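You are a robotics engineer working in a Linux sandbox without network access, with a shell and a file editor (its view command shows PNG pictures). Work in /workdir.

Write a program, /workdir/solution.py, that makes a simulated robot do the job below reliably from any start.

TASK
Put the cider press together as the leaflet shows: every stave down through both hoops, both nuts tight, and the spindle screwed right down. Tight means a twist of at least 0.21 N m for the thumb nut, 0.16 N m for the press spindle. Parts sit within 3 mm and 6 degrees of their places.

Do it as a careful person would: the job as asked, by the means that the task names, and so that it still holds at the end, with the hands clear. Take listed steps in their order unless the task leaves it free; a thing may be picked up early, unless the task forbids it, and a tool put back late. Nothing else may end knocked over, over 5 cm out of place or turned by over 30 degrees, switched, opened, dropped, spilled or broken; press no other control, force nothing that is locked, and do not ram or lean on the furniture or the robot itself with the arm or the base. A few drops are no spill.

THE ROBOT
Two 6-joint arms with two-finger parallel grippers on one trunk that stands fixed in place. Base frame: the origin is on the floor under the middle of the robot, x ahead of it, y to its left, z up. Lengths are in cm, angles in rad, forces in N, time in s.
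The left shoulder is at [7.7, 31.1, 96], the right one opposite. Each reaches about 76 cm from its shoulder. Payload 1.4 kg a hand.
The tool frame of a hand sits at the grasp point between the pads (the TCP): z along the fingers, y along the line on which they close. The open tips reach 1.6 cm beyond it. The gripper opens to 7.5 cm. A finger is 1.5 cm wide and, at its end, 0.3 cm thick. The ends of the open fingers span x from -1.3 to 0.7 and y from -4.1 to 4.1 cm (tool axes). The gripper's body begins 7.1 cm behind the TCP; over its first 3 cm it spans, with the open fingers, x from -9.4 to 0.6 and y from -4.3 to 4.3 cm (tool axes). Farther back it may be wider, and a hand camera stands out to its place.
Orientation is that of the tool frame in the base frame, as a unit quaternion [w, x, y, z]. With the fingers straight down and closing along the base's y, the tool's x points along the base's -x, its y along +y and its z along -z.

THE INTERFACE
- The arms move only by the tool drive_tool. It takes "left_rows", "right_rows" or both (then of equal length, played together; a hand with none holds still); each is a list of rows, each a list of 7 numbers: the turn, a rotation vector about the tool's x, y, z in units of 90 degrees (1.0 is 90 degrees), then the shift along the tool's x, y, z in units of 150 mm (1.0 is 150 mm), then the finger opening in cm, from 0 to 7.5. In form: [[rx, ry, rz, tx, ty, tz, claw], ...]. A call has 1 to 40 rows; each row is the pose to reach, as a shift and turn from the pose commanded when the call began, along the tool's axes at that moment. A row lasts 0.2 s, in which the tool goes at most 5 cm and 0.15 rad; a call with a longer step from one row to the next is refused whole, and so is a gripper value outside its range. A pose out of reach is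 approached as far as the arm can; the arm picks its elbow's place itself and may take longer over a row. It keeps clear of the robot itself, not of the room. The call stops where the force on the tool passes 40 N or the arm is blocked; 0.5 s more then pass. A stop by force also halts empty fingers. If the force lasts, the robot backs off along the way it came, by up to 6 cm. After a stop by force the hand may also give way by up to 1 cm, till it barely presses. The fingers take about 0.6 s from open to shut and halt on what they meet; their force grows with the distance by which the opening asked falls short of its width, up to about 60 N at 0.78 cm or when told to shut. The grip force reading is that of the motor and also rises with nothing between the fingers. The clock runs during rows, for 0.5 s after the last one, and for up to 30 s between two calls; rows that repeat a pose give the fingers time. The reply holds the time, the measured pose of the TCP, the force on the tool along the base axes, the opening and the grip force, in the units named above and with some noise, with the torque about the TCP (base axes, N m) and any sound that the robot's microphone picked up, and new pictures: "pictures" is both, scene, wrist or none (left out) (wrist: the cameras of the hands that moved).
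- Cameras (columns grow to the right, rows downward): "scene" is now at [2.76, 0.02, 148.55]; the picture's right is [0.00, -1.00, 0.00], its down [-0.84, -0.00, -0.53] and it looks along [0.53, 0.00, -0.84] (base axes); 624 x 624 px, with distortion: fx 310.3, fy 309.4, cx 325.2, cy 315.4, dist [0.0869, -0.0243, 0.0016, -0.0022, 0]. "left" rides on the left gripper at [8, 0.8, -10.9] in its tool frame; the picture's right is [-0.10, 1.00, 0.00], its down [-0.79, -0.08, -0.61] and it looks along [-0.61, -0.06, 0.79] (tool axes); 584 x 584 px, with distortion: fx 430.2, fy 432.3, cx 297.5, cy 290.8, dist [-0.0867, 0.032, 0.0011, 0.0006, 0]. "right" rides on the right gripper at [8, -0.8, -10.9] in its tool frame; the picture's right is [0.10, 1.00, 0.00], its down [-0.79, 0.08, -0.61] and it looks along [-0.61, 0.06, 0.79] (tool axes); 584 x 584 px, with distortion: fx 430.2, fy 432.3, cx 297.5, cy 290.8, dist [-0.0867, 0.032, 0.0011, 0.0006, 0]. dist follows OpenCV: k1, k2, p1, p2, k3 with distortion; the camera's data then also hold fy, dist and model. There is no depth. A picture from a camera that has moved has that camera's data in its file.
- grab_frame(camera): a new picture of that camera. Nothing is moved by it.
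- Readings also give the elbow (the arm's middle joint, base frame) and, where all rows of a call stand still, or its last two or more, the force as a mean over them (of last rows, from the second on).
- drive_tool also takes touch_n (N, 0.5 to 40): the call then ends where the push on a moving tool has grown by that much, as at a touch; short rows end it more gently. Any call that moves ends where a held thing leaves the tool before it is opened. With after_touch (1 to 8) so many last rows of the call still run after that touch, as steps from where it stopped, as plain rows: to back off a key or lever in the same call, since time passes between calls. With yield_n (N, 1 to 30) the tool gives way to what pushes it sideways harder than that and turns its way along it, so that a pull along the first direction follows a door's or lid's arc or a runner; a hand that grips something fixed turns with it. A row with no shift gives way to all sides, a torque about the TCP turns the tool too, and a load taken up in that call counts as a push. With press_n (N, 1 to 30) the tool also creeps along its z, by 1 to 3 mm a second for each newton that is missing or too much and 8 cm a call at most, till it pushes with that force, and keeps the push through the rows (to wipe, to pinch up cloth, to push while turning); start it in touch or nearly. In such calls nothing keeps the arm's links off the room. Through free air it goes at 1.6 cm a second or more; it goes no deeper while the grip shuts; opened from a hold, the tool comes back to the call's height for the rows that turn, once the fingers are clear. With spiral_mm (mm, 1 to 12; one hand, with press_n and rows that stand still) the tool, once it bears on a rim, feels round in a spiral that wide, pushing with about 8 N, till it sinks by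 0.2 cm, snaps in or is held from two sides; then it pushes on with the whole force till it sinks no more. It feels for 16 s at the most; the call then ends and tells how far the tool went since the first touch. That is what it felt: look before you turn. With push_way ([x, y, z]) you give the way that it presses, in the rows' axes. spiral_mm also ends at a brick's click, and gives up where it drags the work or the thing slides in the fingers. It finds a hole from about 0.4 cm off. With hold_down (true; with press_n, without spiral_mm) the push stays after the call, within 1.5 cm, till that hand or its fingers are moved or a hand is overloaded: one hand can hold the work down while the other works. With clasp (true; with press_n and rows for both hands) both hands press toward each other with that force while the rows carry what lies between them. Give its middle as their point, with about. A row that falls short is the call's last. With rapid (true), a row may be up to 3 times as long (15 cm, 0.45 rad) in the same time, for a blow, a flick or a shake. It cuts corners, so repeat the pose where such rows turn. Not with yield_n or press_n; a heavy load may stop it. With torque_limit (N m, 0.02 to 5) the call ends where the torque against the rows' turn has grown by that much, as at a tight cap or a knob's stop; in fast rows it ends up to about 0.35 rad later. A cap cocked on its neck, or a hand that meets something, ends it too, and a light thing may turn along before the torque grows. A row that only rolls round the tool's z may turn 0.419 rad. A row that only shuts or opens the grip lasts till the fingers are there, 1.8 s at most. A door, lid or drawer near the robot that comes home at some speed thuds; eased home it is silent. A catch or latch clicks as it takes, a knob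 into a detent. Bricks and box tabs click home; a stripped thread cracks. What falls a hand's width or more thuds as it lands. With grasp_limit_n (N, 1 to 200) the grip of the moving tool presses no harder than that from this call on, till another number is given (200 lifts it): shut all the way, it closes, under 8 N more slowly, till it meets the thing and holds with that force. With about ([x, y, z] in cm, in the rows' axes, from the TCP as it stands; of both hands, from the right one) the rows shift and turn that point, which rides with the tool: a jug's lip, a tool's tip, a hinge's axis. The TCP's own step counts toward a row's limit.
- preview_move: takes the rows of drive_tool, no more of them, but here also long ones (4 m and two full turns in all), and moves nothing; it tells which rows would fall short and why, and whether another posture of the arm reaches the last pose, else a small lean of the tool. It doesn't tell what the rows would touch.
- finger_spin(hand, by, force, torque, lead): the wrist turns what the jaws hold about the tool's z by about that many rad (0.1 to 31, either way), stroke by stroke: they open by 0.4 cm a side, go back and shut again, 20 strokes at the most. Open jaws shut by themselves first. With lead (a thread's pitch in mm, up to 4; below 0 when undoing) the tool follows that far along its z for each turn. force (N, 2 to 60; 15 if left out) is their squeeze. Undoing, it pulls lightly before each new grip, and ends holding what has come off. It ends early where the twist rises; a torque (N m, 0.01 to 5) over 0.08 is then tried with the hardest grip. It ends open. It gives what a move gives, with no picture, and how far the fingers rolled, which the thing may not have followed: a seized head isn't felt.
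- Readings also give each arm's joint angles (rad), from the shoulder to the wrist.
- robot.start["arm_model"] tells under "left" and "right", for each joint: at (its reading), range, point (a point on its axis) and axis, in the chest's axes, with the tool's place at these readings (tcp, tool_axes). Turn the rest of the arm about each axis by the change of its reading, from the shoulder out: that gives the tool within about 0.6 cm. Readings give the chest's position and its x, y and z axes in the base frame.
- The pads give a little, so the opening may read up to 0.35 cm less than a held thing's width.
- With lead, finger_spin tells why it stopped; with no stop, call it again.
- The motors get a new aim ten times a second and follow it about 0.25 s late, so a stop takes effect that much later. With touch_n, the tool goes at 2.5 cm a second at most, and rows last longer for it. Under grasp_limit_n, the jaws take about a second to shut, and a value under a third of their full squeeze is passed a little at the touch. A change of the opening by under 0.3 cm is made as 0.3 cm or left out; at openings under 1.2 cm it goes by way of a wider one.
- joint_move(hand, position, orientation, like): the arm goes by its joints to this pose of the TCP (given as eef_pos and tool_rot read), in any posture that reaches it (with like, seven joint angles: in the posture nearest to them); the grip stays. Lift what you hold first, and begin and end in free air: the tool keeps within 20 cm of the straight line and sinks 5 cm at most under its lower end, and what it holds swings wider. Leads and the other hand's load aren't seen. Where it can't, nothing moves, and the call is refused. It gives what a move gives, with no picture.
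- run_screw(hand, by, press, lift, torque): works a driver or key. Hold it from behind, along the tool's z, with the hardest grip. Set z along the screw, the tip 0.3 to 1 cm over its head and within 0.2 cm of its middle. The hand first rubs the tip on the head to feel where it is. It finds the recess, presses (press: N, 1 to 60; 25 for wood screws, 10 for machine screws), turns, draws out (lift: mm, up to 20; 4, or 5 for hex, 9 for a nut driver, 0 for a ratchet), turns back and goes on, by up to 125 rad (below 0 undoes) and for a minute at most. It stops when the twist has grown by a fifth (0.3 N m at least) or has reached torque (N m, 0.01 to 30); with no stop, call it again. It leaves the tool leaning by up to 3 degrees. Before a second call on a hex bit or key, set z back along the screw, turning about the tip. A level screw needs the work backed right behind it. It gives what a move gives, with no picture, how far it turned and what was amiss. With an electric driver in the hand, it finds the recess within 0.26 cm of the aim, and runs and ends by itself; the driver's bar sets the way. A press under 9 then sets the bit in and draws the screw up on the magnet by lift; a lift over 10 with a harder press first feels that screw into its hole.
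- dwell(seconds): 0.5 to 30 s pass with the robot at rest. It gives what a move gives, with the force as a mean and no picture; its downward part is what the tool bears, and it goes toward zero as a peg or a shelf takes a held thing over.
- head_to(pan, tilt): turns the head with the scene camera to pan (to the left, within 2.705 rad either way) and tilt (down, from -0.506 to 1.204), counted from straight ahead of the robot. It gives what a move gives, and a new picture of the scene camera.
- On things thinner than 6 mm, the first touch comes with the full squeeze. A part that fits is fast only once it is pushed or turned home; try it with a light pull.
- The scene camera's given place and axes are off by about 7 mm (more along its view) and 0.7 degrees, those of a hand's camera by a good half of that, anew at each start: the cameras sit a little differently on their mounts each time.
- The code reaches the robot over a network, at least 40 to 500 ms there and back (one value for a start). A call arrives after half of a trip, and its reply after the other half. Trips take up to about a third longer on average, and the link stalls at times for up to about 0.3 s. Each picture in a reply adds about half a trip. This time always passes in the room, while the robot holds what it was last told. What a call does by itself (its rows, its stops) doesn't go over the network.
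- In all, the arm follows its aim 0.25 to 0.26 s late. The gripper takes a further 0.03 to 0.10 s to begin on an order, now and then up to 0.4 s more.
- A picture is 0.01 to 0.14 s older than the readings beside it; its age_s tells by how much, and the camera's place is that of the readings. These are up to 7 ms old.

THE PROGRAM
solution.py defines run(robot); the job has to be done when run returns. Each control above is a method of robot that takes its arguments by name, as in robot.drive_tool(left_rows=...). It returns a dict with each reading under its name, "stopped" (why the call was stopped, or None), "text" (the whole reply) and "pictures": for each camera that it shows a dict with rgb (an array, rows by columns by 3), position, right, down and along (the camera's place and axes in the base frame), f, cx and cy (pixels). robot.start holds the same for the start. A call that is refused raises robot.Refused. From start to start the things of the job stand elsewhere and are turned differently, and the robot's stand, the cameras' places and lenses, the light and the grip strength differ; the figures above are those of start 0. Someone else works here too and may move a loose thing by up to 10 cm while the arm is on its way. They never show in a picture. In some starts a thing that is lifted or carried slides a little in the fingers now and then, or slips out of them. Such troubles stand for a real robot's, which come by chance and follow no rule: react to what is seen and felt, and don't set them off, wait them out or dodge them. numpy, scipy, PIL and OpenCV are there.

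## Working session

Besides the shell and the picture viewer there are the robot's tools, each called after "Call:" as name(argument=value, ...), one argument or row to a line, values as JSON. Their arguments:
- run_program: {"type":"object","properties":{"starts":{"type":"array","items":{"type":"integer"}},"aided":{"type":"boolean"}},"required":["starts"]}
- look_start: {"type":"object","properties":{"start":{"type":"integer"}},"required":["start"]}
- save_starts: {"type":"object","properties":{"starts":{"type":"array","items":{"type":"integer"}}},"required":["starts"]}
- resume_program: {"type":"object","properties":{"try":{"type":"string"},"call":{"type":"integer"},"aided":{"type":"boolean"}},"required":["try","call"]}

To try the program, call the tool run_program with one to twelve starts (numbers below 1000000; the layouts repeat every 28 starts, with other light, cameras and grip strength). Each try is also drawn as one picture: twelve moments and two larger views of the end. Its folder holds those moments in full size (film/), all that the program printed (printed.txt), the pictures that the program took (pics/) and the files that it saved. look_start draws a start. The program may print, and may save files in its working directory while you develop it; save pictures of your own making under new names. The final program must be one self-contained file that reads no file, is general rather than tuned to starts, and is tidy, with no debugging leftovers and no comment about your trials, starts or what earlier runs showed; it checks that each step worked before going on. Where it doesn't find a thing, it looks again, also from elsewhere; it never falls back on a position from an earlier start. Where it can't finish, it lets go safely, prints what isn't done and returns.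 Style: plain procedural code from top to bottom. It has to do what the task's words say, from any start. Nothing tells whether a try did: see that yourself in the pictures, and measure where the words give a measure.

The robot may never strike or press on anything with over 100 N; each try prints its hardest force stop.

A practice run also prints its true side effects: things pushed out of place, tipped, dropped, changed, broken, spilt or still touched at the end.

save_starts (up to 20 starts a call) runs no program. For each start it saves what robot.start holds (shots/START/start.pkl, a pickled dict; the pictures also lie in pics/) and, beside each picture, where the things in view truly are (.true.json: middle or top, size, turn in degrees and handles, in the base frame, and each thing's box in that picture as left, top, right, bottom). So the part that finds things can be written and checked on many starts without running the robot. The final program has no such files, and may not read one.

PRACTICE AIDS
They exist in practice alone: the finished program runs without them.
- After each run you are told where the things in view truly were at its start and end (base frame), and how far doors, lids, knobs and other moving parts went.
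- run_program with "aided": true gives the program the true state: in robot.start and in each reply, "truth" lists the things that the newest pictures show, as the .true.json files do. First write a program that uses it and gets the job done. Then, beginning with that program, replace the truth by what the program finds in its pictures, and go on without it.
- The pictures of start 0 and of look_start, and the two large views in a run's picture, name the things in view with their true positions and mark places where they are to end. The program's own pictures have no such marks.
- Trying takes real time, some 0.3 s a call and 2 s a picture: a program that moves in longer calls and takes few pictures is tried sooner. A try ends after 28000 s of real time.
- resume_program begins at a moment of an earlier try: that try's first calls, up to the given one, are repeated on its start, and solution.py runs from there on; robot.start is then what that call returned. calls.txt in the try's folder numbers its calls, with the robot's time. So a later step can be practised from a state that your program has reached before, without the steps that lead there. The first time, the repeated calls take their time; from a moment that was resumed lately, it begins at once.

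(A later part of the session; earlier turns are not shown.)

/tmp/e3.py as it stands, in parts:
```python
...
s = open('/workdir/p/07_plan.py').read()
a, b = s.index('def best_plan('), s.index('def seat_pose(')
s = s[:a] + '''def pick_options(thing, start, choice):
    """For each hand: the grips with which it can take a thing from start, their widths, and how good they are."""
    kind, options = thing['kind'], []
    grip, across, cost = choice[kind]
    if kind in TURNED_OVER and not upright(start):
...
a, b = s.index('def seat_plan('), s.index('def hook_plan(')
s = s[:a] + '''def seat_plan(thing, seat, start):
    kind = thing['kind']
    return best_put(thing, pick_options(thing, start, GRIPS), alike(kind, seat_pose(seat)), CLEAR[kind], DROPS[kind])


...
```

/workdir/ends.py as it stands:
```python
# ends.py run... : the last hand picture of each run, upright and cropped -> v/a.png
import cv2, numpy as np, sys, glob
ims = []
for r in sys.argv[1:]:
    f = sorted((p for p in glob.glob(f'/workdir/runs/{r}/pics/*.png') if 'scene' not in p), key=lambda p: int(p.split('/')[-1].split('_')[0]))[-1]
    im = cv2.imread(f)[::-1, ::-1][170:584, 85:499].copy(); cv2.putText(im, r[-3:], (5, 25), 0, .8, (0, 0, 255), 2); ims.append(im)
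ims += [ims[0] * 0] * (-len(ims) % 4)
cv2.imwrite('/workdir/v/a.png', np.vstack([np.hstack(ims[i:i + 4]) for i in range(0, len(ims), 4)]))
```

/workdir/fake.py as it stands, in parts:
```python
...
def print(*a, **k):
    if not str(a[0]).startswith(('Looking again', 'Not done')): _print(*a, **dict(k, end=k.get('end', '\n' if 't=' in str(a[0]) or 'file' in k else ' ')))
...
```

Call:
run_program(
  starts=[1028,1029,1030,1031,1032,1033,1034,1035,1036,1037,1038,1050],
)

```text
start 1028: the program ran to its end; ended at 1503 s after 739 calls; force stops 0; side effects: none; picture: runs/049_start1028/film.png
truly, at the start (base frame, cm): press pan middle [46.8, 0.0, 83.0], turned -94.0 degrees; stave middle [44.5, 40.6, 79.1], turned -95.0 degrees; stave middle [44.0, 36.0, 79.1], turned -95.0 degrees; stave middle [43.6, 31.4, 79.1], turned -95.0 degrees; stave middle [43.2, 26.9, 79.1], turned -95.0 degrees; stave middle [42.7, 22.3, 79.1], turned -95.0 degrees; stave middle [49.6, 40.1, 79.1], turned -95.0 degrees; stave middle [49.2, 35.5, 79.1], turned -95.0 degrees; stave middle [48.8, 31.0, 79.1], turned -95.0 degrees; stave middle [48.3, 26.4, 79.1], turned -95.0 degrees; stave middle [47.9, 21.8, 79.1], turned -95.0 degrees; wooden plunger middle [51.6, -29.5, 79.2], turned -116.0 degrees; crossbeam middle [65.4, 29.3, 75.1], turned 5.0 degrees; spacer sleeve middle [65.2, -12.3, 76.8], turned -150.0 degrees; spacer sleeve middle [60.8, -5.2, 76.8], turned -138.0 degrees; thumb nut middle [40.8, -38.2, 74.8], turned -170.0 degrees
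truly, at the end (base frame, cm): press pan middle [44.8, 5.7, 83.0], turned -93.0 degrees; hoop frame middle [46.2, 5.5, 80.1], turned 88.0 degrees; stave middle [41.5, 7.3, 81.5], turned -110.0 degrees; stave middle [45.9, 0.6, 81.5], turned 177.0 degrees; stave middle [49.0, 1.3, 81.5], turned -147.0 degrees; stave middle [46.4, 10.5, 81.5], turned 177.0 degrees; stave middle [50.9, 3.8, 81.5], turned -111.0 degrees; stave middle [43.0, 1.6, 81.5], turned 142.0 degrees; stave middle [43.4, 9.7, 81.5], turned -146.0 degrees; stave middle [41.3, 4.1, 81.5], turned 106.0 degrees; stave middle [49.3, 9.5, 81.5], turned -38.0 degrees; stave middle [51.0, 6.8, 81.5], turned -74.0 degrees; wooden plunger middle [46.1, 5.6, 82.2], turned -88.0 degrees; crossbeam middle [46.1, 5.6, 89.9], turned -93.0 degrees; spacer sleeve middle [45.8, -2.9, 86.0], turned -158.0 degrees; spacer sleeve middle [46.6, 14.0, 86.0], turned -79.0 degrees
The press is put together.
The spindle was tightened to a reading of 0.56 N m.
The nut was tightened to a reading of 0.50 N m.
The nut was tightened to a reading of 0.68 N m.

start 1029: the program ran to its end; ended at 1843 s after 895 calls; force stops 0; side effects: none; picture: runs/049_start1029/film.png
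truly, at the start (base frame, cm): press pan middle [64.9, -7.1, 83.0], turned -96.0 degrees; hoop frame middle [73.8, -42.9, 77.1], turned -152.0 degrees; stave middle [44.8, 27.7, 79.1], turned -84.0 degrees; stave middle [45.3, 23.1, 79.1], turned -84.0 degrees; stave middle [45.7, 18.5, 79.1], turned -84.0 degrees; stave middle [46.2, 13.9, 79.1], turned -84.0 degrees; stave middle [46.7, 9.4, 79.1], turned -84.0 degrees; stave middle [50.0, 28.2, 79.1], turned -84.0 degrees; stave middle [50.5, 23.6, 79.1], turned -84.0 degrees; stave middle [50.9, 19.0, 79.1], turned -84.0 degrees; stave middle [51.4, 14.5, 79.1], turned -84.0 degrees; stave middle [51.9, 9.9, 79.1], turned -84.0 degrees; wooden plunger middle [55.5, -27.8, 79.2], turned 78.0 degrees; crossbeam middle [76.3, 26.0, 75.1], turned 60.0 degrees; spacer sleeve middle [50.1, -11.0, 76.8], turned -158.0 degrees; spacer sleeve middle [52.8, -45.2, 76.8], turned 170.0 degrees
truly, at the end (base frame, cm): press pan middle [49.8, -7.9, 83.0], turned -89.0 degrees; hoop frame middle [51.2, -8.0, 80.1], turned -88.0 degrees; stave middle [54.2, -12.0, 81.5], turned -142.0 degrees; stave middle [55.9, -6.3, 81.5], turned -70.0 degrees; stave middle [51.3, -12.9, 81.5], turned -178.0 degrees; stave middle [54.0, -3.8, 81.5], turned 146.0 degrees; stave middle [56.0, -9.4, 81.5], turned -106.0 degrees; stave middle [46.5, -9.7, 81.5], turned -70.0 degrees; stave middle [48.3, -12.1, 81.5], turned -34.0 degrees; stave middle [51.1, -3.0, 81.5], turned 2.0 degrees; stave middle [46.4, -6.6, 81.5], turned -106.0 degrees; stave middle [48.2, -4.0, 81.5], turned -142.0 degrees; wooden plunger middle [51.1, -8.0, 82.2], turned 169.0 degrees; crossbeam middle [51.2, -8.0, 89.9], turned -89.0 degrees; spacer sleeve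 middle [51.0, 0.6, 86.0], turned -97.0 degrees; spacer sleeve middle [51.4, -16.4, 86.0], turned 127.0 degrees
The press is put together.
The spindle was tightened to a reading of 0.37 N m.
The nut was tightened to a reading of 0.59 N m.
The nut was tightened to a reading of 0.51 N m.

start 1030: the program ran to its end; ended at 1443 s after 690 calls; force stops 0; side effects: none; picture: runs/049_start1030/film.png
truly, at the start (base frame, cm): press pan middle [45.1, 7.0, 83.0], turned -83.0 degrees; hoop frame middle [55.4, -29.9, 77.1], turned -100.0 degrees; stave middle [36.5, 46.5, 79.1], turned -88.0 degrees; stave middle [36.7, 41.9, 79.1], turned -88.0 degrees; stave middle [36.9, 37.3, 79.1], turned -88.0 degrees; stave middle [37.1, 32.7, 79.1], turned -88.0 degrees; stave middle [41.5, 51.3, 79.1], turned -88.0 degrees; stave middle [41.7, 46.7, 79.1], turned -88.0 degrees; stave middle [41.9, 42.1, 79.1], turned -88.0 degrees; stave middle [42.1, 37.5, 79.1], turned -88.0 degrees; stave middle [42.3, 33.0, 79.1], turned -88.0 degrees; wooden plunger middle [34.1, -13.1, 79.2], turned -85.0 degrees; crossbeam middle [26.5, 8.4, 75.1], turned 90.0 degrees; spacer sleeve middle [32.6, -31.6, 76.8], turned -50.0 degrees; spacer sleeve middle [26.5, -12.8, 76.8], turned 81.0 degrees; thumb nut middle [49.4, -13.4, 74.8], turned 51.0 degrees
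truly, at the end (base frame, cm): press pan middle [45.1, 7.0, 83.0], turned -83.0 degrees; hoop frame middle [46.5, 7.1, 80.1], turned -83.0 degrees; stave middle [43.0, 10.7, 81.5], turned -137.0 degrees; stave middle [41.6, 8.0, 81.5], turned 79.0 degrees; stave middle [49.9, 3.4, 81.5], turned -136.0 degrees; stave middle [45.9, 12.0, 81.5], turned -172.0 degrees; stave middle [47.1, 2.1, 81.5], turned -173.0 degrees; stave middle [44.1, 2.7, 81.5], turned 151.0 degrees; stave middle [51.0, 9.2, 81.5], turned 115.0 degrees; stave middle [48.9, 11.4, 81.5], turned 151.0 degrees; stave middle [42.0, 4.9, 81.5], turned 116.0 degrees; stave middle [51.4, 6.2, 81.5], turned -101.0 degrees; wooden plunger middle [46.5, 7.1, 82.2], turned -153.0 degrees; crossbeam middle [46.5, 7.2, 89.9], turned 97.0 degrees; spacer sleeve middle [47.6, -1.3, 86.0], turned -28.0 degrees; spacer sleeve middle [45.5, 15.6, 86.0], turned 163.0 degrees
The press is put together.
The spindle was tightened to a reading of 0.43 N m.
The nut was tightened to a reading of 0.62 N m.
The nut was tightened to a reading of 0.49 N m.

start 1031: the program ran to its end; ended at 1798 s after 764 calls; force stops 0; side effects: none; picture: runs/049_start1031/film.png
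truly, at the start (base frame, cm): press pan middle [47.1, -3.0, 83.0], turned -90.0 degrees; hoop frame middle [61.6, -40.3, 77.1], turned -76.0 degrees; stave middle [41.7, 39.7, 79.1], turned -78.0 degrees; stave middle [42.6, 35.2, 79.1], turned -78.0 degrees; stave middle [43.6, 30.7, 79.1], turned -78.0 degrees; stave middle [44.6, 26.2, 79.1], turned -78.0 degrees; stave middle [45.6, 21.8, 79.1], turned -78.0 degrees; stave middle [46.7, 40.8, 79.1], turned -78.0 degrees; stave middle [47.7, 36.4, 79.1], turned -78.0 degrees; stave middle [48.7, 31.9, 79.1], turned -78.0 degrees; stave middle [49.7, 27.4, 79.1], turned -78.0 degrees; stave middle [50.7, 22.9, 79.1], turned -78.0 degrees; wooden plunger middle [35.2, -21.3, 79.2], turned -129.0 degrees; crossbeam middle [32.4, 12.7, 75.1], turned -82.0 degrees; spacer sleeve middle [36.2, -40.7, 76.8], turned 70.0 degrees; spacer sleeve middle [33.1, -11.8, 76.8], turned 108.0 degrees
truly, at the end (base frame, cm): press pan middle [43.3, 3.1, 83.0], turned -69.0 degrees; hoop frame middle [44.6, 3.6, 80.1], turned -69.0 degrees; stave middle [48.8, 0.9, 81.5], turned -123.0 degrees; stave middle [48.5, 6.7, 81.5], turned -50.0 degrees; stave middle [45.9, 8.4, 81.5], turned -15.0 degrees; stave middle [46.5, -1.1, 81.5], turned 21.0 degrees; stave middle [40.4, 6.3, 81.5], turned -122.0 degrees; stave middle [43.4, -1.3, 81.5], turned 166.0 degrees; stave middle [42.8, 8.2, 81.5], turned -158.0 degrees; stave middle [49.6, 3.8, 81.5], turned -86.0 degrees; stave middle [40.8, 0.4, 81.5], turned -50.0 degrees; stave middle [39.7, 3.3, 81.5], turned -87.0 degrees; wooden plunger middle [44.5, 3.5, 82.2], turned 178.0 degrees; crossbeam middle [44.6, 3.7, 89.9], turned -69.0 degrees; spacer sleeve middle [47.7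, -4.3, 86.0], turned 16.0 degrees; spacer sleeve middle [41.5, 11.6, 86.0], turned 99.0 degrees
Looking again: the beam has slipped out
The press is put together.
The spindle was tightened to a reading of 0.56 N m.
The nut was tightened to a reading of 0.70 N m.
The nut was tightened to a reading of 0.59 N m.

start 1032: the program ran to its end; ended at 1653 s after 789 calls; force stops 0; side effects: none; picture: runs/049_start1032/film.png
truly, at the start (base frame, cm): press pan middle [61.8, -6.9, 83.0], turned 73.0 degrees; hoop frame middle [64.5, -32.8, 77.1], turned -101.0 degrees; stave middle [38.8, 29.5, 79.1], turned -64.0 degrees; stave middle [40.8, 25.4, 79.1], turned -64.0 degrees; stave middle [42.8, 21.2, 79.1], turned -64.0 degrees; stave middle [44.9, 17.1, 79.1], turned -64.0 degrees; stave middle [46.9, 13.0, 79.1], turned -64.0 degrees; stave middle [43.4, 31.8, 79.1], turned -64.0 degrees; stave middle [45.5, 27.7, 79.1], turned -64.0 degrees; stave middle [47.5, 23.5, 79.1], turned -64.0 degrees; stave middle [49.5, 19.4, 79.1], turned -64.0 degrees; stave middle [51.6, 15.3, 79.1], turned -64.0 degrees; wooden plunger middle [41.4, -28.4, 79.2], turned -2.0 degrees; crossbeam middle [59.5, 26.7, 75.1], turned -86.0 degrees; spacer sleeve middle [46.1, -4.3, 76.8], turned -84.0 degrees; thumb nut middle [48.8, -25.9, 74.8], turned -87.0 degrees
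truly, at the end (base frame, cm): press pan middle [48.8, -4.5, 83.0], turned 97.0 degrees; hoop frame middle [47.4, -4.7, 80.1], turned -83.0 degrees; stave middle [50.8, -8.3, 81.5], turned -137.0 degrees; stave middle [46.8, 0.3, 81.5], turned 7.0 degrees; stave middle [44.0, -1.0, 81.5], turned -137.0 degrees; stave middle [49.8, -0.4, 81.5], turned -29.0 degrees; stave middle [42.6, -3.8, 81.5], turned -101.0 degrees; stave middle [45.0, -9.1, 81.5], turned -29.0 degrees; stave middle [48.0, -9.7, 81.5], turned 7.0 degrees; stave middle [52.0, -2.6, 81.5], turned -65.0 degrees; stave middle [42.9, -6.8, 81.5], turned -65.0 degrees; wooden plunger middle [47.3, -4.7, 82.2], turned 95.0 degrees; crossbeam middle [47.3, -4.6, 89.9], turned 97.0 degrees; spacer sleeve middle [48.4, -13.1, 86.0], turned 150.0 degrees; spacer sleeve middle [46.4, 3.7, 86.0], turned -136.0 degrees; thumb nut middle [48.4, -13.1, 91.4], turned -49.0 degrees
The press is put together.
The spindle was tightened to a reading of 0.38 N m.
The nut was tightened to a reading of 0.63 N m.
The nut was tightened to a reading of 0.51 N m.

start 1033: the program ran to its end; ended at 1690 s after 834 calls; force stops 0; side effects: none; picture: runs/049_start1033/film.png
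truly, at the start (base frame, cm): press pan middle [60.4, 8.7, 83.0], turned -28.0 degrees; hoop frame middle [72.0, -18.3, 77.1], turned -88.0 degrees; stave middle [44.3, 47.7, 79.1], turned -93.0 degrees; stave middle [44.1, 43.1, 79.1], turned -93.0 degrees; stave middle [43.8, 38.5, 79.1], turned -93.0 degrees; stave middle [43.6, 33.9, 79.1], turned -93.0 degrees; stave middle [43.4, 29.3, 79.1], turned -93.0 degrees; stave middle [49.5, 47.4, 79.1], turned -93.0 degrees; stave middle [49.2, 42.8, 79.1], turned -93.0 degrees; stave middle [49.0, 38.2, 79.1], turned -93.0 degrees; stave middle [48.8, 33.6, 79.1], turned -93.0 degrees; stave middle [48.6, 29.0, 79.1], turned -93.0 degrees; wooden plunger middle [56.0, -25.0, 79.2], turned 65.0 degrees; crossbeam middle [71.1, 45.7, 75.1], turned -95.0 degrees; spacer sleeve middle [49.9, -7.6, 76.8], turned 164.0 degrees; spacer sleeve middle [53.7, -15.6, 76.8], turned -140.0 degrees
truly, at the end (base frame, cm): press pan middle [49.9, 14.2, 83.0], turned -91.0 degrees; hoop frame middle [51.4, 14.1, 80.1], turned -91.0 degrees; stave middle [48.5, 18.2, 81.5], turned -145.0 degrees; stave middle [56.2, 15.6, 81.5], turned -73.0 degrees; stave middle [51.3, 9.2, 81.5], turned 179.0 degrees; stave middle [48.3, 10.1, 81.5], turned 143.0 degrees; stave middle [54.2, 10.1, 81.5], turned -145.0 degrees; stave middle [54.4, 18.2, 81.5], turned 143.0 degrees; stave middle [51.5, 19.2, 81.5], turned 179.0 degrees; stave middle [46.6, 12.7, 81.5], turned 106.0 degrees; stave middle [56.1, 12.5, 81.5], turned -109.0 degrees; stave middle [46.6, 15.7, 81.5], turned -110.0 degrees; wooden plunger middle [51.5, 14.2, 82.2], turned 19.0 degrees; crossbeam middle [51.4, 14.2, 89.9], turned -91.0 degrees; spacer sleeve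 middle [51.5, 22.7, 86.0], turned 178.0 degrees; spacer sleeve middle [51.2, 5.7, 86.0], turned 160.0 degrees
The press is put together.
The spindle was tightened to a reading of 0.43 N m.
The nut was tightened to a reading of 0.60 N m.
The nut was tightened to a reading of 0.65 N m.

start 1034: the program ran to its end; ended at 1747 s after 837 calls; force stops 0; side effects: none; picture: runs/049_start1034/film.png
truly, at the start (base frame, cm): press pan middle [59.7, 29.0, 83.0], turned -26.0 degrees; hoop frame middle [64.9, 2.6, 77.1], turned -77.0 degrees; stave middle [39.0, 68.1, 79.1], turned -80.0 degrees; stave middle [39.9, 63.5, 79.1], turned -80.0 degrees; stave middle [40.7, 59.0, 79.1], turned -80.0 degrees; stave middle [41.5, 54.5, 79.1], turned -80.0 degrees; stave middle [42.3, 50.0, 79.1], turned -80.0 degrees; stave middle [44.2, 69.0, 79.1], turned -80.0 degrees; stave middle [45.0, 64.5, 79.1], turned -80.0 degrees; stave middle [45.8, 59.9, 79.1], turned -80.0 degrees; stave middle [46.6, 55.4, 79.1], turned -80.0 degrees; stave middle [47.4, 50.9, 79.1], turned -80.0 degrees; wooden plunger middle [48.9, 8.3, 79.2], turned -4.0 degrees; crossbeam middle [67.3, 68.7, 75.1], turned 90.0 degrees; spacer sleeve middle [37.9, 22.1, 76.8], turned -75.0 degrees; spacer sleeve middle [42.3, 35.3, 76.8], turned 74.0 degrees
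truly, at the end (base frame, cm): press pan middle [50.0, 30.4, 83.0], turned -33.0 degrees; hoop frame middle [50.6, 31.5, 80.1], turned -33.0 degrees; stave middle [46.5, 34.3, 81.5], turned -123.0 degrees; stave middle [55.6, 31.8, 81.5], turned -87.0 degrees; stave middle [54.5, 34.7, 81.5], turned -51.0 degrees; stave middle [45.7, 31.3, 81.5], turned -87.0 degrees; stave middle [48.8, 36.2, 81.5], turned -159.0 degrees; stave middle [49.3, 26.7, 81.5], turned 165.0 degrees; stave middle [52.4, 26.9, 81.5], turned -158.0 degrees; stave middle [52.0, 36.3, 81.5], turned 165.0 degrees; stave middle [54.8, 28.8, 81.5], turned -123.0 degrees; stave middle [46.8, 28.5, 81.5], turned -51.0 degrees; wooden plunger middle [50.6, 31.6, 82.2], turned 8.0 degrees; crossbeam middle [50.7, 31.5, 89.9], turned -33.0 degrees; spacer sleeve middle [57.9, 26.9, 86.0], turned -125.0 degrees; spacer sleeve middle [43.6, 36.2, 86.0], turned 41.0 degrees
The press is put together.
The spindle was tightened to a reading of 0.50 N m.
The nut was tightened to a reading of 0.46 N m.
The nut was tightened to a reading of 0.53 N m.

start 1035: the program ran to its end; ended at 1608 s after 762 calls; force stops 0; side effects: none; picture: runs/049_start1035/film.png
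truly, at the start (base frame, cm): press pan middle [52.3, 8.3, 83.0], turned 74.0 degrees; hoop frame middle [63.6, -16.8, 77.1], turned 178.0 degrees; stave middle [44.7, 46.9, 79.1], turned -80.0 degrees; stave middle [45.5, 42.4, 79.1], turned -80.0 degrees; stave middle [46.4, 37.8, 79.1], turned -80.0 degrees; stave middle [47.2, 33.3, 79.1], turned -80.0 degrees; stave middle [48.0, 28.8, 79.1], turned -80.0 degrees; stave middle [49.8, 47.8, 79.1], turned -80.0 degrees; stave middle [50.7, 43.3, 79.1], turned -80.0 degrees; stave middle [51.5, 38.8, 79.1], turned -80.0 degrees; stave middle [52.3, 34.2, 79.1], turned -80.0 degrees; stave middle [53.1, 29.7, 79.1], turned -80.0 degrees; wooden plunger middle [46.3, -15.9, 79.2], turned 64.0 degrees; crossbeam middle [71.3, 45.1, 75.1], turned 19.0 degrees; spacer sleeve middle [42.3, -32.8, 76.8], turned -44.0 degrees; spacer sleeve middle [63.8, -34.6, 76.8], turned 79.0 degrees
truly, at the end (base frame, cm): press pan middle [48.0, 7.8, 83.0], turned 94.0 degrees; hoop frame middle [46.6, 7.7, 80.1], turned -86.0 degrees; stave middle [49.9, 3.8, 81.5], turned -140.0 degrees; stave middle [51.5, 6.4, 81.5], turned -104.0 degrees; stave middle [44.0, 3.4, 81.5], turned 148.0 degrees; stave middle [51.3, 9.5, 81.5], turned -68.0 degrees; stave middle [47.0, 2.7, 81.5], turned 4.0 degrees; stave middle [43.5, 11.5, 81.5], turned -140.0 degrees; stave middle [41.8, 8.8, 81.5], turned -104.0 degrees; stave middle [49.2, 11.9, 81.5], turned 148.0 degrees; stave middle [46.3, 12.6, 81.5], turned -176.0 degrees; stave middle [42.0, 5.8, 81.5], turned -68.0 degrees; wooden plunger middle [46.5, 7.6, 82.2], turned 7.0 degrees; crossbeam middle [46.5, 7.7, 89.9], turned -86.0 degrees; spacer sleeve middle [46.0, 16.1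, 86.0], turned -11.0 degrees; spacer sleeve middle [47.1, -0.8, 86.0], turned 174.0 degrees
The press is put together.
The spindle was tightened to a reading of 0.50 N m.
The nut was tightened to a reading of 0.68 N m.
The nut was tightened to a reading of 0.64 N m.

start 1036: the program ran to its end; ended at 2070 s after 819 calls; force stops 0; side effects: none; picture: runs/049_start1036/film.png
truly, at the start (base frame, cm): press pan middle [66.3, -6.1, 83.0], turned -86.0 degrees; hoop frame middle [70.4, -37.1, 77.1], turned 87.0 degrees; stave middle [47.2, 31.9, 79.1], turned -83.0 degrees; stave middle [47.7, 27.3, 79.1], turned -83.0 degrees; stave middle [48.3, 22.7, 79.1], turned -83.0 degrees; stave middle [48.8, 18.2, 79.1], turned -83.0 degrees; stave middle [49.3, 13.6, 79.1], turned -83.0 degrees; stave middle [52.3, 32.5, 79.1], turned -83.0 degrees; stave middle [52.9, 27.9, 79.1], turned -83.0 degrees; stave middle [53.4, 23.4, 79.1], turned -83.0 degrees; stave middle [54.0, 18.8, 79.1], turned -83.0 degrees; stave middle [54.5, 14.2, 79.1], turned -83.0 degrees; wooden plunger middle [44.4, -12.8, 79.2], turned -105.0 degrees; crossbeam middle [72.3, 31.3, 75.1], turned -80.0 degrees; spacer sleeve middle [62.3, -24.0, 76.8], turned -54.0 degrees; spacer sleeve middle [49.2, -51.3, 76.8], turned 119.0 degrees
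truly, at the end (base frame, cm): press pan middle [50.9, -2.3, 83.0], turned -94.0 degrees; hoop frame middle [52.3, -2.5, 80.1], turned 87.0 degrees; stave middle [49.7, 1.8, 81.5], turned -147.0 degrees; stave middle [57.0, -4.3, 81.5], turned -112.0 degrees; stave middle [57.2, -1.2, 81.5], turned -75.0 degrees; stave middle [55.5, 1.4, 81.5], turned -39.0 degrees; stave middle [55.1, -6.7, 81.5], turned -147.0 degrees; stave middle [47.6, -3.8, 81.5], turned -75.0 degrees; stave middle [47.7, -0.6, 81.5], turned -111.0 degrees; stave middle [52.0, -7.5, 81.5], turned -3.0 degrees; stave middle [52.7, 2.6, 81.5], turned -3.0 degrees; stave middle [49.2, -6.3, 81.5], turned -40.0 degrees; wooden plunger middle [52.2, -2.5, 82.2], turned -64.0 degrees; crossbeam middle [52.3, -2.4, 89.9], turned -94.0 degrees; spacer sleeve middle [51.8, -10.9, 86.0], turned 32.0 degrees; spacer sleeve middle [52.9, 6.1, 86.0], turned 173.0 degrees
The press is put together.
The spindle was tightened to a reading of 0.53 N m.
The nut was tightened to a reading of 0.41 N m.
The nut was tightened to a reading of 0.49 N m.

start 1037: the program ran to its end; ended at 1699 s after 838 calls; force stops 0; side effects: none; picture: runs/049_start1037/film.png
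truly, at the start (base frame, cm): press pan middle [54.4, 4.3, 83.0], turned 176.0 degrees; hoop frame middle [69.4, -21.5, 77.1], turned -83.0 degrees; stave middle [49.2, 44.0, 79.1], turned -92.0 degrees; stave middle [49.0, 39.4, 79.1], turned -92.0 degrees; stave middle [48.9, 34.8, 79.1], turned -92.0 degrees; stave middle [48.8, 30.2, 79.1], turned -92.0 degrees; stave middle [48.6, 25.6, 79.1], turned -92.0 degrees; stave middle [54.4, 43.9, 79.1], turned -92.0 degrees; stave middle [54.2, 39.3, 79.1], turned -92.0 degrees; stave middle [54.1, 34.7, 79.1], turned -92.0 degrees; stave middle [54.0, 30.1, 79.1], turned -92.0 degrees; stave middle [53.8, 25.5, 79.1], turned -92.0 degrees; wooden plunger middle [44.9, -36.3, 79.2], turned 137.0 degrees; crossbeam middle [72.2, 43.3, 75.1], turned 80.0 degrees; spacer sleeve middle [72.1, -1.1, 76.8], turned 12.0 degrees; spacer sleeve middle [58.4, -15.6, 76.8], turned 165.0 degrees
truly, at the end (base frame, cm): press pan middle [53.0, 10.9, 83.0], turned -168.0 degrees; hoop frame middle [53.2, 9.5, 80.1], turned 12.0 degrees; stave middle [55.7, 5.3, 81.5], turned -150.0 degrees; stave middle [48.3, 8.5, 81.5], turned 103.0 degrees; stave middle [58.1, 10.6, 81.5], turned 102.0 degrees; stave middle [57.8, 7.5, 81.5], turned -114.0 degrees; stave middle [56.5, 13.3, 81.5], turned -41.0 degrees; stave middle [52.7, 4.6, 81.5], turned 174.0 degrees; stave middle [50.7, 13.9, 81.5], turned -149.0 degrees; stave middle [53.7, 14.6, 81.5], turned 175.0 degrees; stave middle [48.6, 11.6, 81.5], turned -113.0 degrees; stave middle [49.9, 5.8, 81.5], turned -41.0 degrees; wooden plunger middle [53.3, 9.5, 82.2], turned -165.0 degrees; crossbeam middle [53.2, 9.6, 89.9], turned 12.0 degrees; spacer sleeve middle [45.0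, 7.7, 86.0], turned 69.0 degrees; spacer sleeve middle [61.5, 11.4, 86.0], turned 162.0 degrees
The press is put together.
The spindle was tightened to a reading of 0.50 N m.
The nut was tightened to a reading of 0.53 N m.
The nut was tightened to a reading of 0.47 N m.

start 1038: the program ran to its end; ended at 2256 s after 940 calls; force stops 0; side effects: none; picture: runs/049_start1038/film.png
truly, at the start (base frame, cm): press pan middle [63.2, -1.1, 83.0], turned -100.0 degrees; hoop frame middle [70.1, -30.7, 77.1], turned 134.0 degrees; stave middle [43.4, 39.4, 79.1], turned -89.0 degrees; stave middle [43.5, 34.8, 79.1], turned -89.0 degrees; stave middle [43.6, 30.2, 79.1], turned -89.0 degrees; stave middle [43.7, 25.6, 79.1], turned -89.0 degrees; stave middle [43.9, 21.0, 79.1], turned -89.0 degrees; stave middle [48.6, 39.6, 79.1], turned -89.0 degrees; stave middle [48.7, 35.0, 79.1], turned -89.0 degrees; stave middle [48.8, 30.4, 79.1], turned -89.0 degrees; stave middle [48.9, 25.8, 79.1], turned -89.0 degrees; stave middle [49.0, 21.2, 79.1], turned -89.0 degrees; wooden plunger middle [44.6, -44.7, 79.2], turned 18.0 degrees; crossbeam middle [62.6, 26.2, 75.1], turned -78.0 degrees; spacer sleeve middle [54.6, -17.6, 76.8], turned -55.0 degrees; spacer sleeve middle [49.2, -13.7, 76.8], turned -81.0 degrees
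truly, at the end (base frame, cm): press pan middle [50.3, 2.5, 83.0], turned -91.0 degrees; hoop frame middle [51.8, 2.4, 80.1], turned 89.0 degrees; stave middle [51.7, -2.6, 81.5], turned 179.0 degrees; stave middle [54.6, -1.7, 81.5], turned -145.0 degrees; stave middle [47.0, 4.1, 81.5], turned -109.0 degrees; stave middle [48.7, -1.6, 81.5], turned 143.0 degrees; stave middle [56.5, 3.9, 81.5], turned -73.0 degrees; stave middle [48.9, 6.6, 81.5], turned -145.0 degrees; stave middle [51.9, 7.4, 81.5], turned 179.0 degrees; stave middle [56.4, 0.8, 81.5], turned -109.0 degrees; stave middle [47.0, 1.0, 81.5], turned -73.0 degrees; stave middle [54.8, 6.4, 81.5], turned -37.0 degrees; wooden plunger middle [51.6, 2.4, 82.2], turned 125.0 degrees; crossbeam middle [51.7, 2.5, 89.9], turned -91.0 degrees; spacer sleeve middle [51.5, -6.0, 86.0], turned -161.0 degrees; spacer sleeve middle [52.0, 10.9, 86.0], turned -80.0 degrees
Looking again: the nut has slipped out
The press is put together.
The spindle was tightened to a reading of 0.62 N m.
The nut was tightened to a reading of 0.45 N m.
The nut was tightened to a reading of 0.45 N m.

start 1050: the program ran to its end; ended at 1987 s after 951 calls; force stops 1, the hardest at 40 N; side effects: none; picture: runs/049_start1050/film.png
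truly, at the start (base frame, cm): press pan middle [58.9, -12.4, 83.0], turned 1.0 degrees; hoop frame middle [67.9, -52.5, 77.1], turned -97.0 degrees; stave middle [48.7, 21.9, 79.1], turned -93.0 degrees; stave middle [48.5, 17.3, 79.1], turned -93.0 degrees; stave middle [48.3, 12.7, 79.1], turned -93.0 degrees; stave middle [48.1, 8.1, 79.1], turned -93.0 degrees; stave middle [47.8, 3.6, 79.1], turned -93.0 degrees; stave middle [53.9, 21.7, 79.1], turned -93.0 degrees; stave middle [53.7, 17.1, 79.1], turned -93.0 degrees; stave middle [53.5, 12.5, 79.1], turned -93.0 degrees; stave middle [53.3, 7.9, 79.1], turned -93.0 degrees; stave middle [53.0, 3.3, 79.1], turned -93.0 degrees; wooden plunger middle [48.1, -33.8, 79.2], turned -15.0 degrees; crossbeam middle [68.9, 25.1, 75.1], turned 95.0 degrees; spacer sleeve middle [51.4, -46.5, 76.8], turned -1.0 degrees; spacer sleeve middle [64.3, -38.7, 76.8], turned 88.0 degrees
truly, at the end (base frame, cm): press pan middle [54.1, -12.4, 83.0], turned -8.0 degrees; hoop frame middle [54.3, -11.1, 80.1], turned -7.0 degrees; stave middle [56.4, -6.6, 81.5], turned -25.0 degrees; stave middle [50.0, -13.5, 81.5], turned -61.0 degrees; stave middle [59.3, -11.7, 81.5], turned -97.0 degrees; stave middle [55.2, -16.0, 81.5], turned -169.0 degrees; stave middle [52.2, -15.6, 81.5], turned 154.0 degrees; stave middle [49.4, -10.4, 81.5], turned -98.0 degrees; stave middle [50.7, -7.6, 81.5], turned -134.0 degrees; stave middle [58.7, -8.7, 81.5], turned -61.0 degrees; stave middle [58.0, -14.5, 81.5], turned -133.0 degrees; stave middle [53.4, -6.1, 81.5], turned -169.0 degrees; wooden plunger middle [54.3, -11.1, 82.2], turned -8.0 degrees; crossbeam middle [54.3, -11.0, 89.9], turned 172.0 degrees; spacer sleeve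 middle [45.9, -9.9, 86.0], turned 84.0 degrees; spacer sleeve middle [62.8, -12.2, 86.0], turned 142.0 degrees
The press is put together.
The spindle was tightened to a reading of 0.60 N m.
The nut was tightened to a reading of 0.41 N m.
The nut was tightened to a reading of 0.68 N m.
```

```bash
cd /workdir && python ends.py $(for k in $(seq 1028 1038) 1050; do echo 049_start$k; done) && python - <<'EOF'
import cv2, glob, numpy as np
fs = sorted((p for p in glob.glob('/workdir/runs/049_start1032/pics/*.png') if 'scene' not in p), key=lambda p: int(p.split('/')[-1].split('_')[0]))[-2:]
cv2.imwrite('/workdir/v/b.png', np.hstack([cv2.resize(cv2.imread(f)[::-1, ::-1][170:584, 85:499], None, fx=1.8, fy=1.8) for f in fs]))
# true end positions, as given in the reply: pan (x, y, yaw), hoop, plunger, beam, sleeves, staves (x, y, yaw)
D = {
1028: [(44.8,5.7,-93),(46.2,5.5),(46.1,5.6),(46.1,5.6),[(45.8,-2.9),(46.6,14.0)],[(41.5,7.3,-110),(45.9,.6,177),(49,1.3,-147),(46.4,10.5,177),(50.9,3.8,-111),(43,1.6,142),(43.4,9.7,-146),(41.3,4.1,106),(49.3,9.5,-38),(51,6.8,-74)]],
1029: [(49.8,-7.9,-89),(51.2,-8),(51.1,-8),(51.2,-8),[(51,.6),(51.4,-16.4)],[(54.2,-12,-142),(55.9,-6.3,-70),(51.3,-12.9,-178),(54,-3.8,146),(56,-9.4,-106),(46.5,-9.7,-70),(48.3,-12.1,-34),(51.1,-3,2),(46.4,-6.6,-106),(48.2,-4,-142)]],
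1030: [(45.1,7,-83),(46.5,7.1),(46.5,7.1),(46.5,7.2),[(47.6,-1.3),(45.5,15.6)],[(43,10.7,-137),(41.6,8,79),(49.9,3.4,-136),(45.9,12,-172),(47.1,2.1,-173),(44.1,2.7,151),(51,9.2,115),(48.9,11.4,151),(42,4.9,116),(51.4,6.2,-101)]],
1031: [(43.3,3.1,-69),(44.6,3.6),(44.5,3.5),(44.6,3.7),[(47.7,-4.3),(41.5,11.6)],[(48.8,.9,-123),(48.5,6.7,-50),(45.9,8.4,-15),(46.5,-1.1,21),(40.4,6.3,-122),(43.4,-1.3,166),(42.8,8.2,-158),(49.6,3.8,-86),(40.8,.4,-50),(39.7,3.3,-87)]],
1032: [(48.8,-4.5,97),(47.4,-4.7),(47.3,-4.7),(47.3,-4.6),[(48.4,-13.1),(46.4,3.7)],[(50.8,-8.3,-137),(46.8,.3,7),(44,-1,-137),(49.8,-.4,-29),(42.6,-3.8,-101),(45,-9.1,-29),(48,-9.7,7),(52,-2.6,-65),(42.9,-6.8,-65)]],
1033: [(49.9,14.2,-91),(51.4,14.1),(51.5,14.2),(51.4,14.2),[(51.5,22.7),(51.2,5.7)],[(48.5,18.2,-145),(56.2,15.6,-73),(51.3,9.2,179),(48.3,10.1,143),(54.2,10.1,-145),(54.4,18.2,143),(51.5,19.2,179),(46.6,12.7,106),(56.1,12.5,-109),(46.6,15.7,-110)]],
1034: [(50,30.4,-33),(50.6,31.5),(50.6,31.6),(50.7,31.5),[(57.9,26.9),(43.6,36.2)],[(46.5,34.3,-123),(55.6,31.8,-87),(54.5,34.7,-51),(45.7,31.3,-87),(48.8,36.2,-159),(49.3,26.7,165),(52.4,26.9,-158),(52,36.3,165),(54.8,28.8,-123),(46.8,28.5,-51)]],
1035: [(48,7.8,94),(46.6,7.7),(46.5,7.6),(46.5,7.7),[(46,16.1),(47.1,-.8)],[(49.9,3.8,-140),(51.5,6.4,-104),(44,3.4,148),(51.3,9.5,-68),(47,2.7,4),(43.5,11.5,-140),(41.8,8.8,-104),(49.2,11.9,148),(46.3,12.6,-176),(42,5.8,-68)]],
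1036: [(50.9,-2.3,-94),(52.3,-2.5),(52.2,-2.5),(52.3,-2.4),[(51.8,-10.9),(52.9,6.1)],[(49.7,1.8,-147),(57,-4.3,-112),(57.2,-1.2,-75),(55.5,1.4,-39),(55.1,-6.7,-147),(47.6,-3.8,-75),(47.7,-.6,-111),(52,-7.5,-3),(52.7,2.6,-3),(49.2,-6.3,-40)]],
1037: [(53,10.9,-168),(53.2,9.5),(53.3,9.5),(53.2,9.6),[(45,7.7),(61.5,11.4)],[(55.7,5.3,-150),(48.3,8.5,103),(58.1,10.6,102),(57.8,7.5,-114),(56.5,13.3,-41),(52.7,4.6,174),(50.7,13.9,-149),(53.7,14.6,175),(48.6,11.6,-113),(49.9,5.8,-41)]],
1038: [(50.3,2.5,-91),(51.8,2.4),(51.6,2.4),(51.7,2.5),[(51.5,-6),(52,10.9)],[(51.7,-2.6,179),(54.6,-1.7,-145),(47,4.1,-109),(48.7,-1.6,143),(56.5,3.9,-73),(48.9,6.6,-145),(51.9,7.4,179),(56.4,.8,-109),(47,1,-73),(54.8,6.4,-37)]],
1050: [(54.1,-12.4,-8),(54.3,-11.1),(54.3,-11.1),(54.3,-11),[(45.9,-9.9),(62.8,-12.2)],[(56.4,-6.6,-25),(50,-13.5,-61),(59.3,-11.7,-97),(55.2,-16,-169),(52.2,-15.6,154),(49.4,-10.4,-98),(50.7,-7.6,-134),(58.7,-8.7,-61),(58,-14.5,-133),(53.4,-6.1,-169)]]}
for k, (pan, hoop, pl, beam, sl, st) in D.items():
    e = np.exp(1j * np.radians(pan[2])); c = complex(*pan[:2]) + 1.4j * e; L = lambda p: (complex(*p[:2]) - c) / e
    slots = 5 * np.exp(1j * np.arange(10) * np.pi / 5); idx = [np.abs(slots - L(s)).argmin() for s in st]
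    off = max([abs(L(p)) for p in (hoop, pl, beam)] + [min(abs(L(s) - 8.5), abs(L(s) + 8.5)) for s in sl] + [abs(slots[i] - L(s)) for i, s in zip(idx, st)])
    print(k, 'slots filled', len(set(idx)), 'worst %.1f mm' % (10 * off), 'stave turn %d deg' % max(abs((s[2] - pan[2] - 36 * i) % 180 - 90) for i, s in zip(idx, st)))
EOF
md5sum solution.py final_049.py runs/049_start1050/solution.py; grep -n -i -E "#.*(start [0-9]|run [0-9]|trial|layout|debug)" solution.py; head -12 solution.py
```

```text
1028 slots filled 10 worst 2.4 mm stave turn 1 deg
1029 slots filled 10 worst 2.0 mm stave turn 1 deg
1030 slots filled 10 worst 1.6 mm stave turn 1 deg
1031 slots filled 10 worst 1.5 mm stave turn 1 deg
1032 slots filled 9 worst 1.3 mm stave turn 0 deg
1033 slots filled 10 worst 2.0 mm stave turn 1 deg
1034 slots filled 10 worst 1.8 mm stave turn 1 deg
1035 slots filled 10 worst 1.5 mm stave turn 0 deg
1036 slots filled 10 worst 2.5 mm stave turn 1 deg
1037 slots filled 10 worst 1.5 mm stave turn 1 deg
1038 slots filled 10 worst 1.7 mm stave turn 0 deg
1050 slots filled 10 worst 1.8 mm stave turn 1 deg
d6ff9d834ba2af2ecda6f0fd3c9d0484  solution.py
d6ff9d834ba2af2ecda6f0fd3c9d0484  final_049.py
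d6ff9d834ba2af2ecda6f0fd3c9d0484  runs/049_start1050/solution.py
"""Assembles the cider press with both arms.

Lengths are in cm, angles in rad, and a pose is a 4 x 4 matrix. Every part is known as a few convex solids. Their edges are
fitted to the pictures, and one Kalman filter keeps the parts' poses together with the errors of the arms and cameras.
"""
import cv2
import numpy as np
from scipy.sparse.csgraph import dijkstra
from scipy.spatial import ConvexHull
from scipy.spatial.transform import Rotation

HANDS = ('left', 'right')
```

View /workdir/v/a.png

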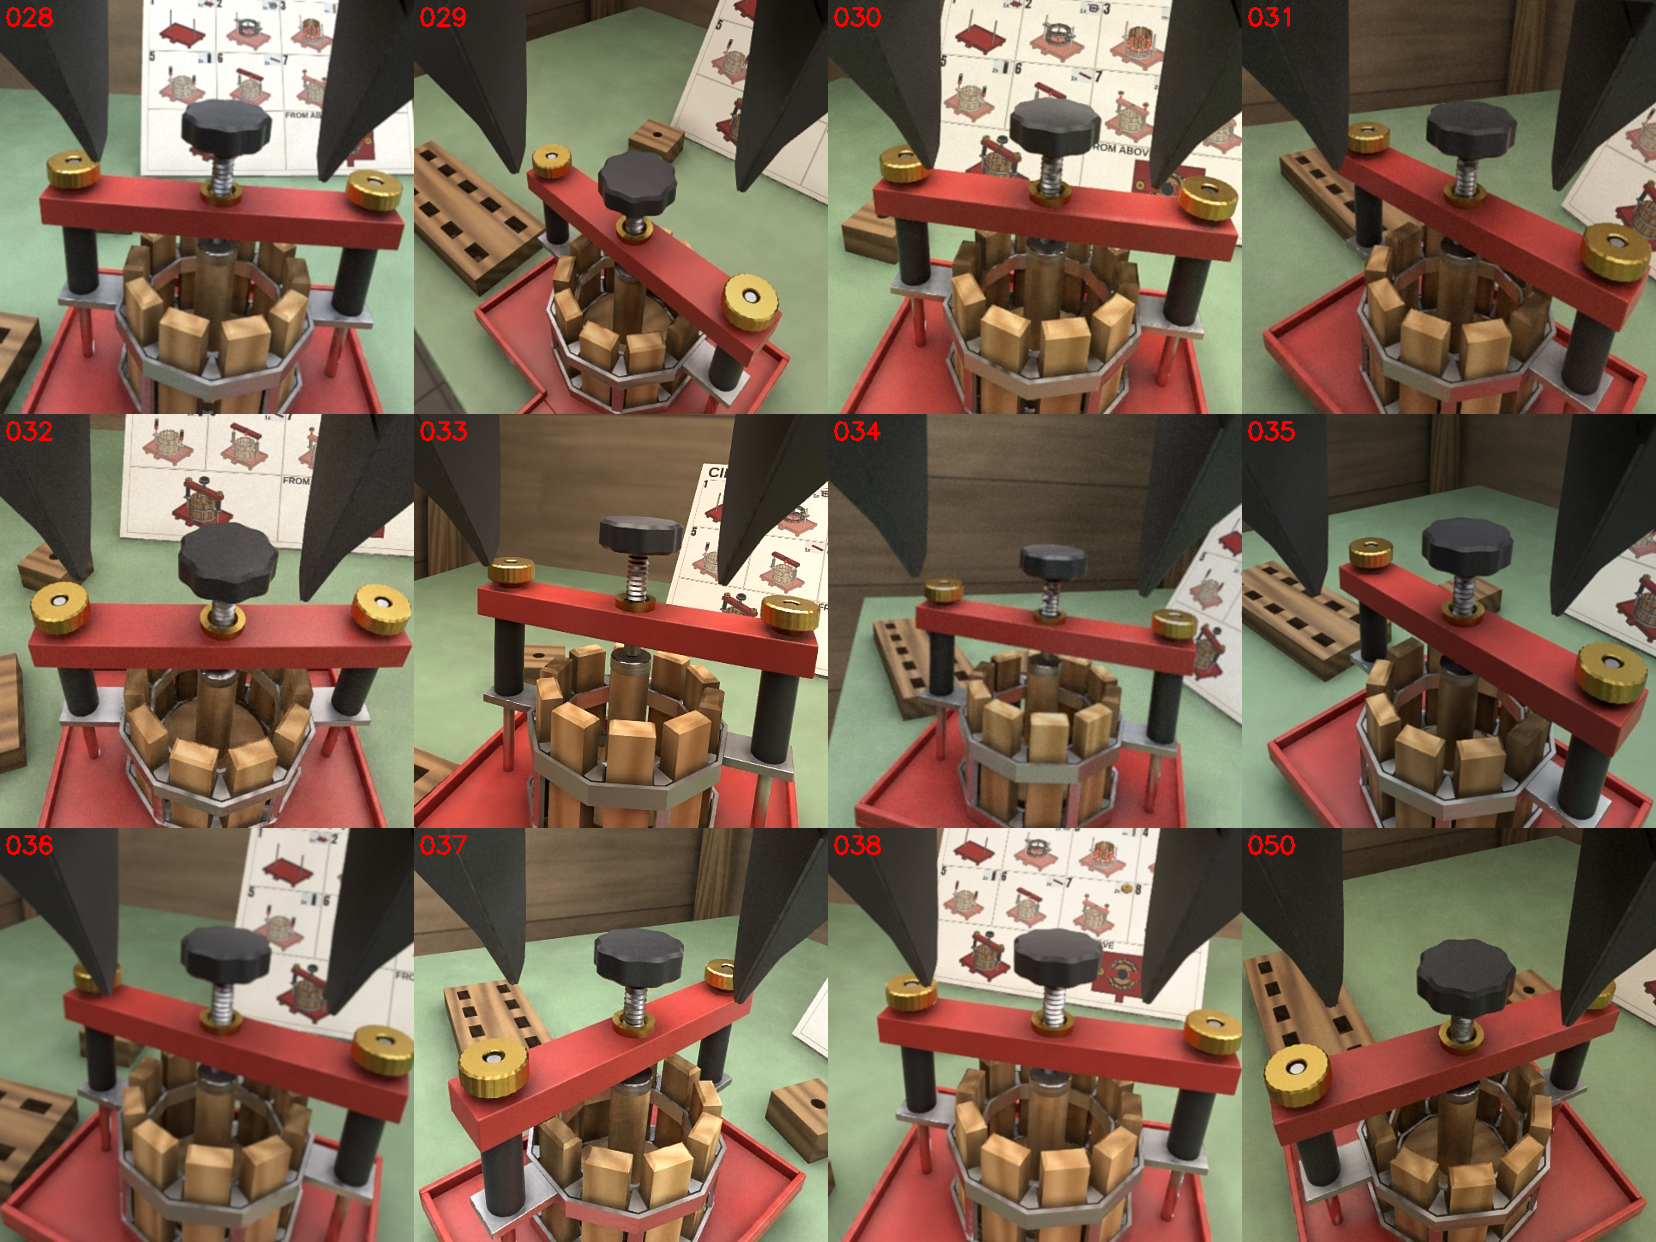

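View /workdir/v/b.png

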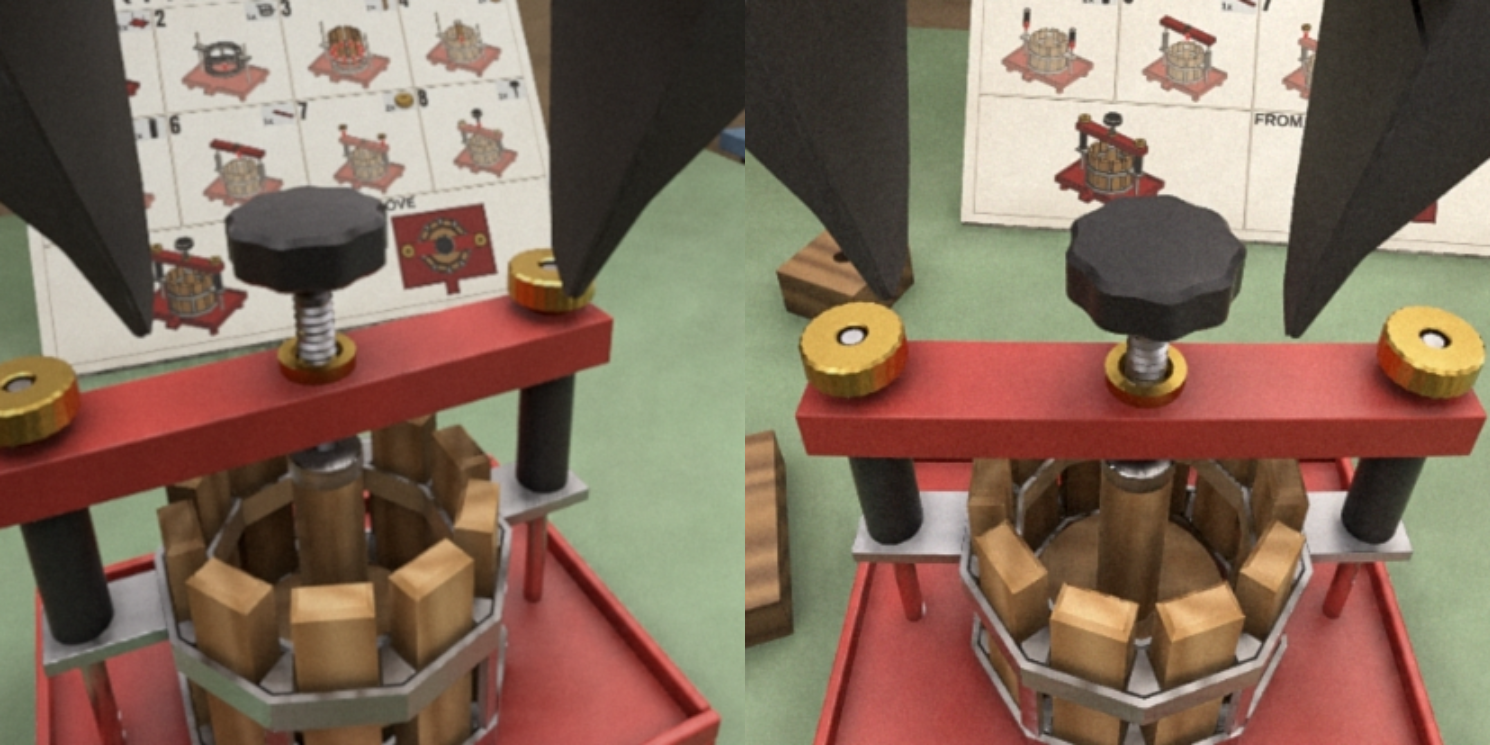

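```bash
cd /workdir && python - <<'EOF'
import cv2, glob, numpy as np
fs = sorted((p for p in glob.glob('/workdir/runs/049_start1032/pics/*.png') if 'scene' not in p), key=lambda p: int(p.split('/')[-1].split('_')[0]))
print(len(fs), fs[0], fs[-1])
sel = [fs[int(len(fs) * s)] for s in (.58, .62, .66, .70, .73, .76)]
ims = []
for f in sel:
    im = cv2.imread(f)[::-1, ::-1].copy(); cv2.putText(im, f.split('/')[-1], (5, 25), 0, .8, (0, 0, 255), 2); ims.append(im)
cv2.imwrite('/workdir/v/b.png', np.vstack([np.hstack(ims[:3]), np.hstack(ims[3:])]))
EOF
```

```text
258 /workdir/runs/049_start1032/pics/000_left.png /workdir/runs/049_start1032/pics/843_right.png
```

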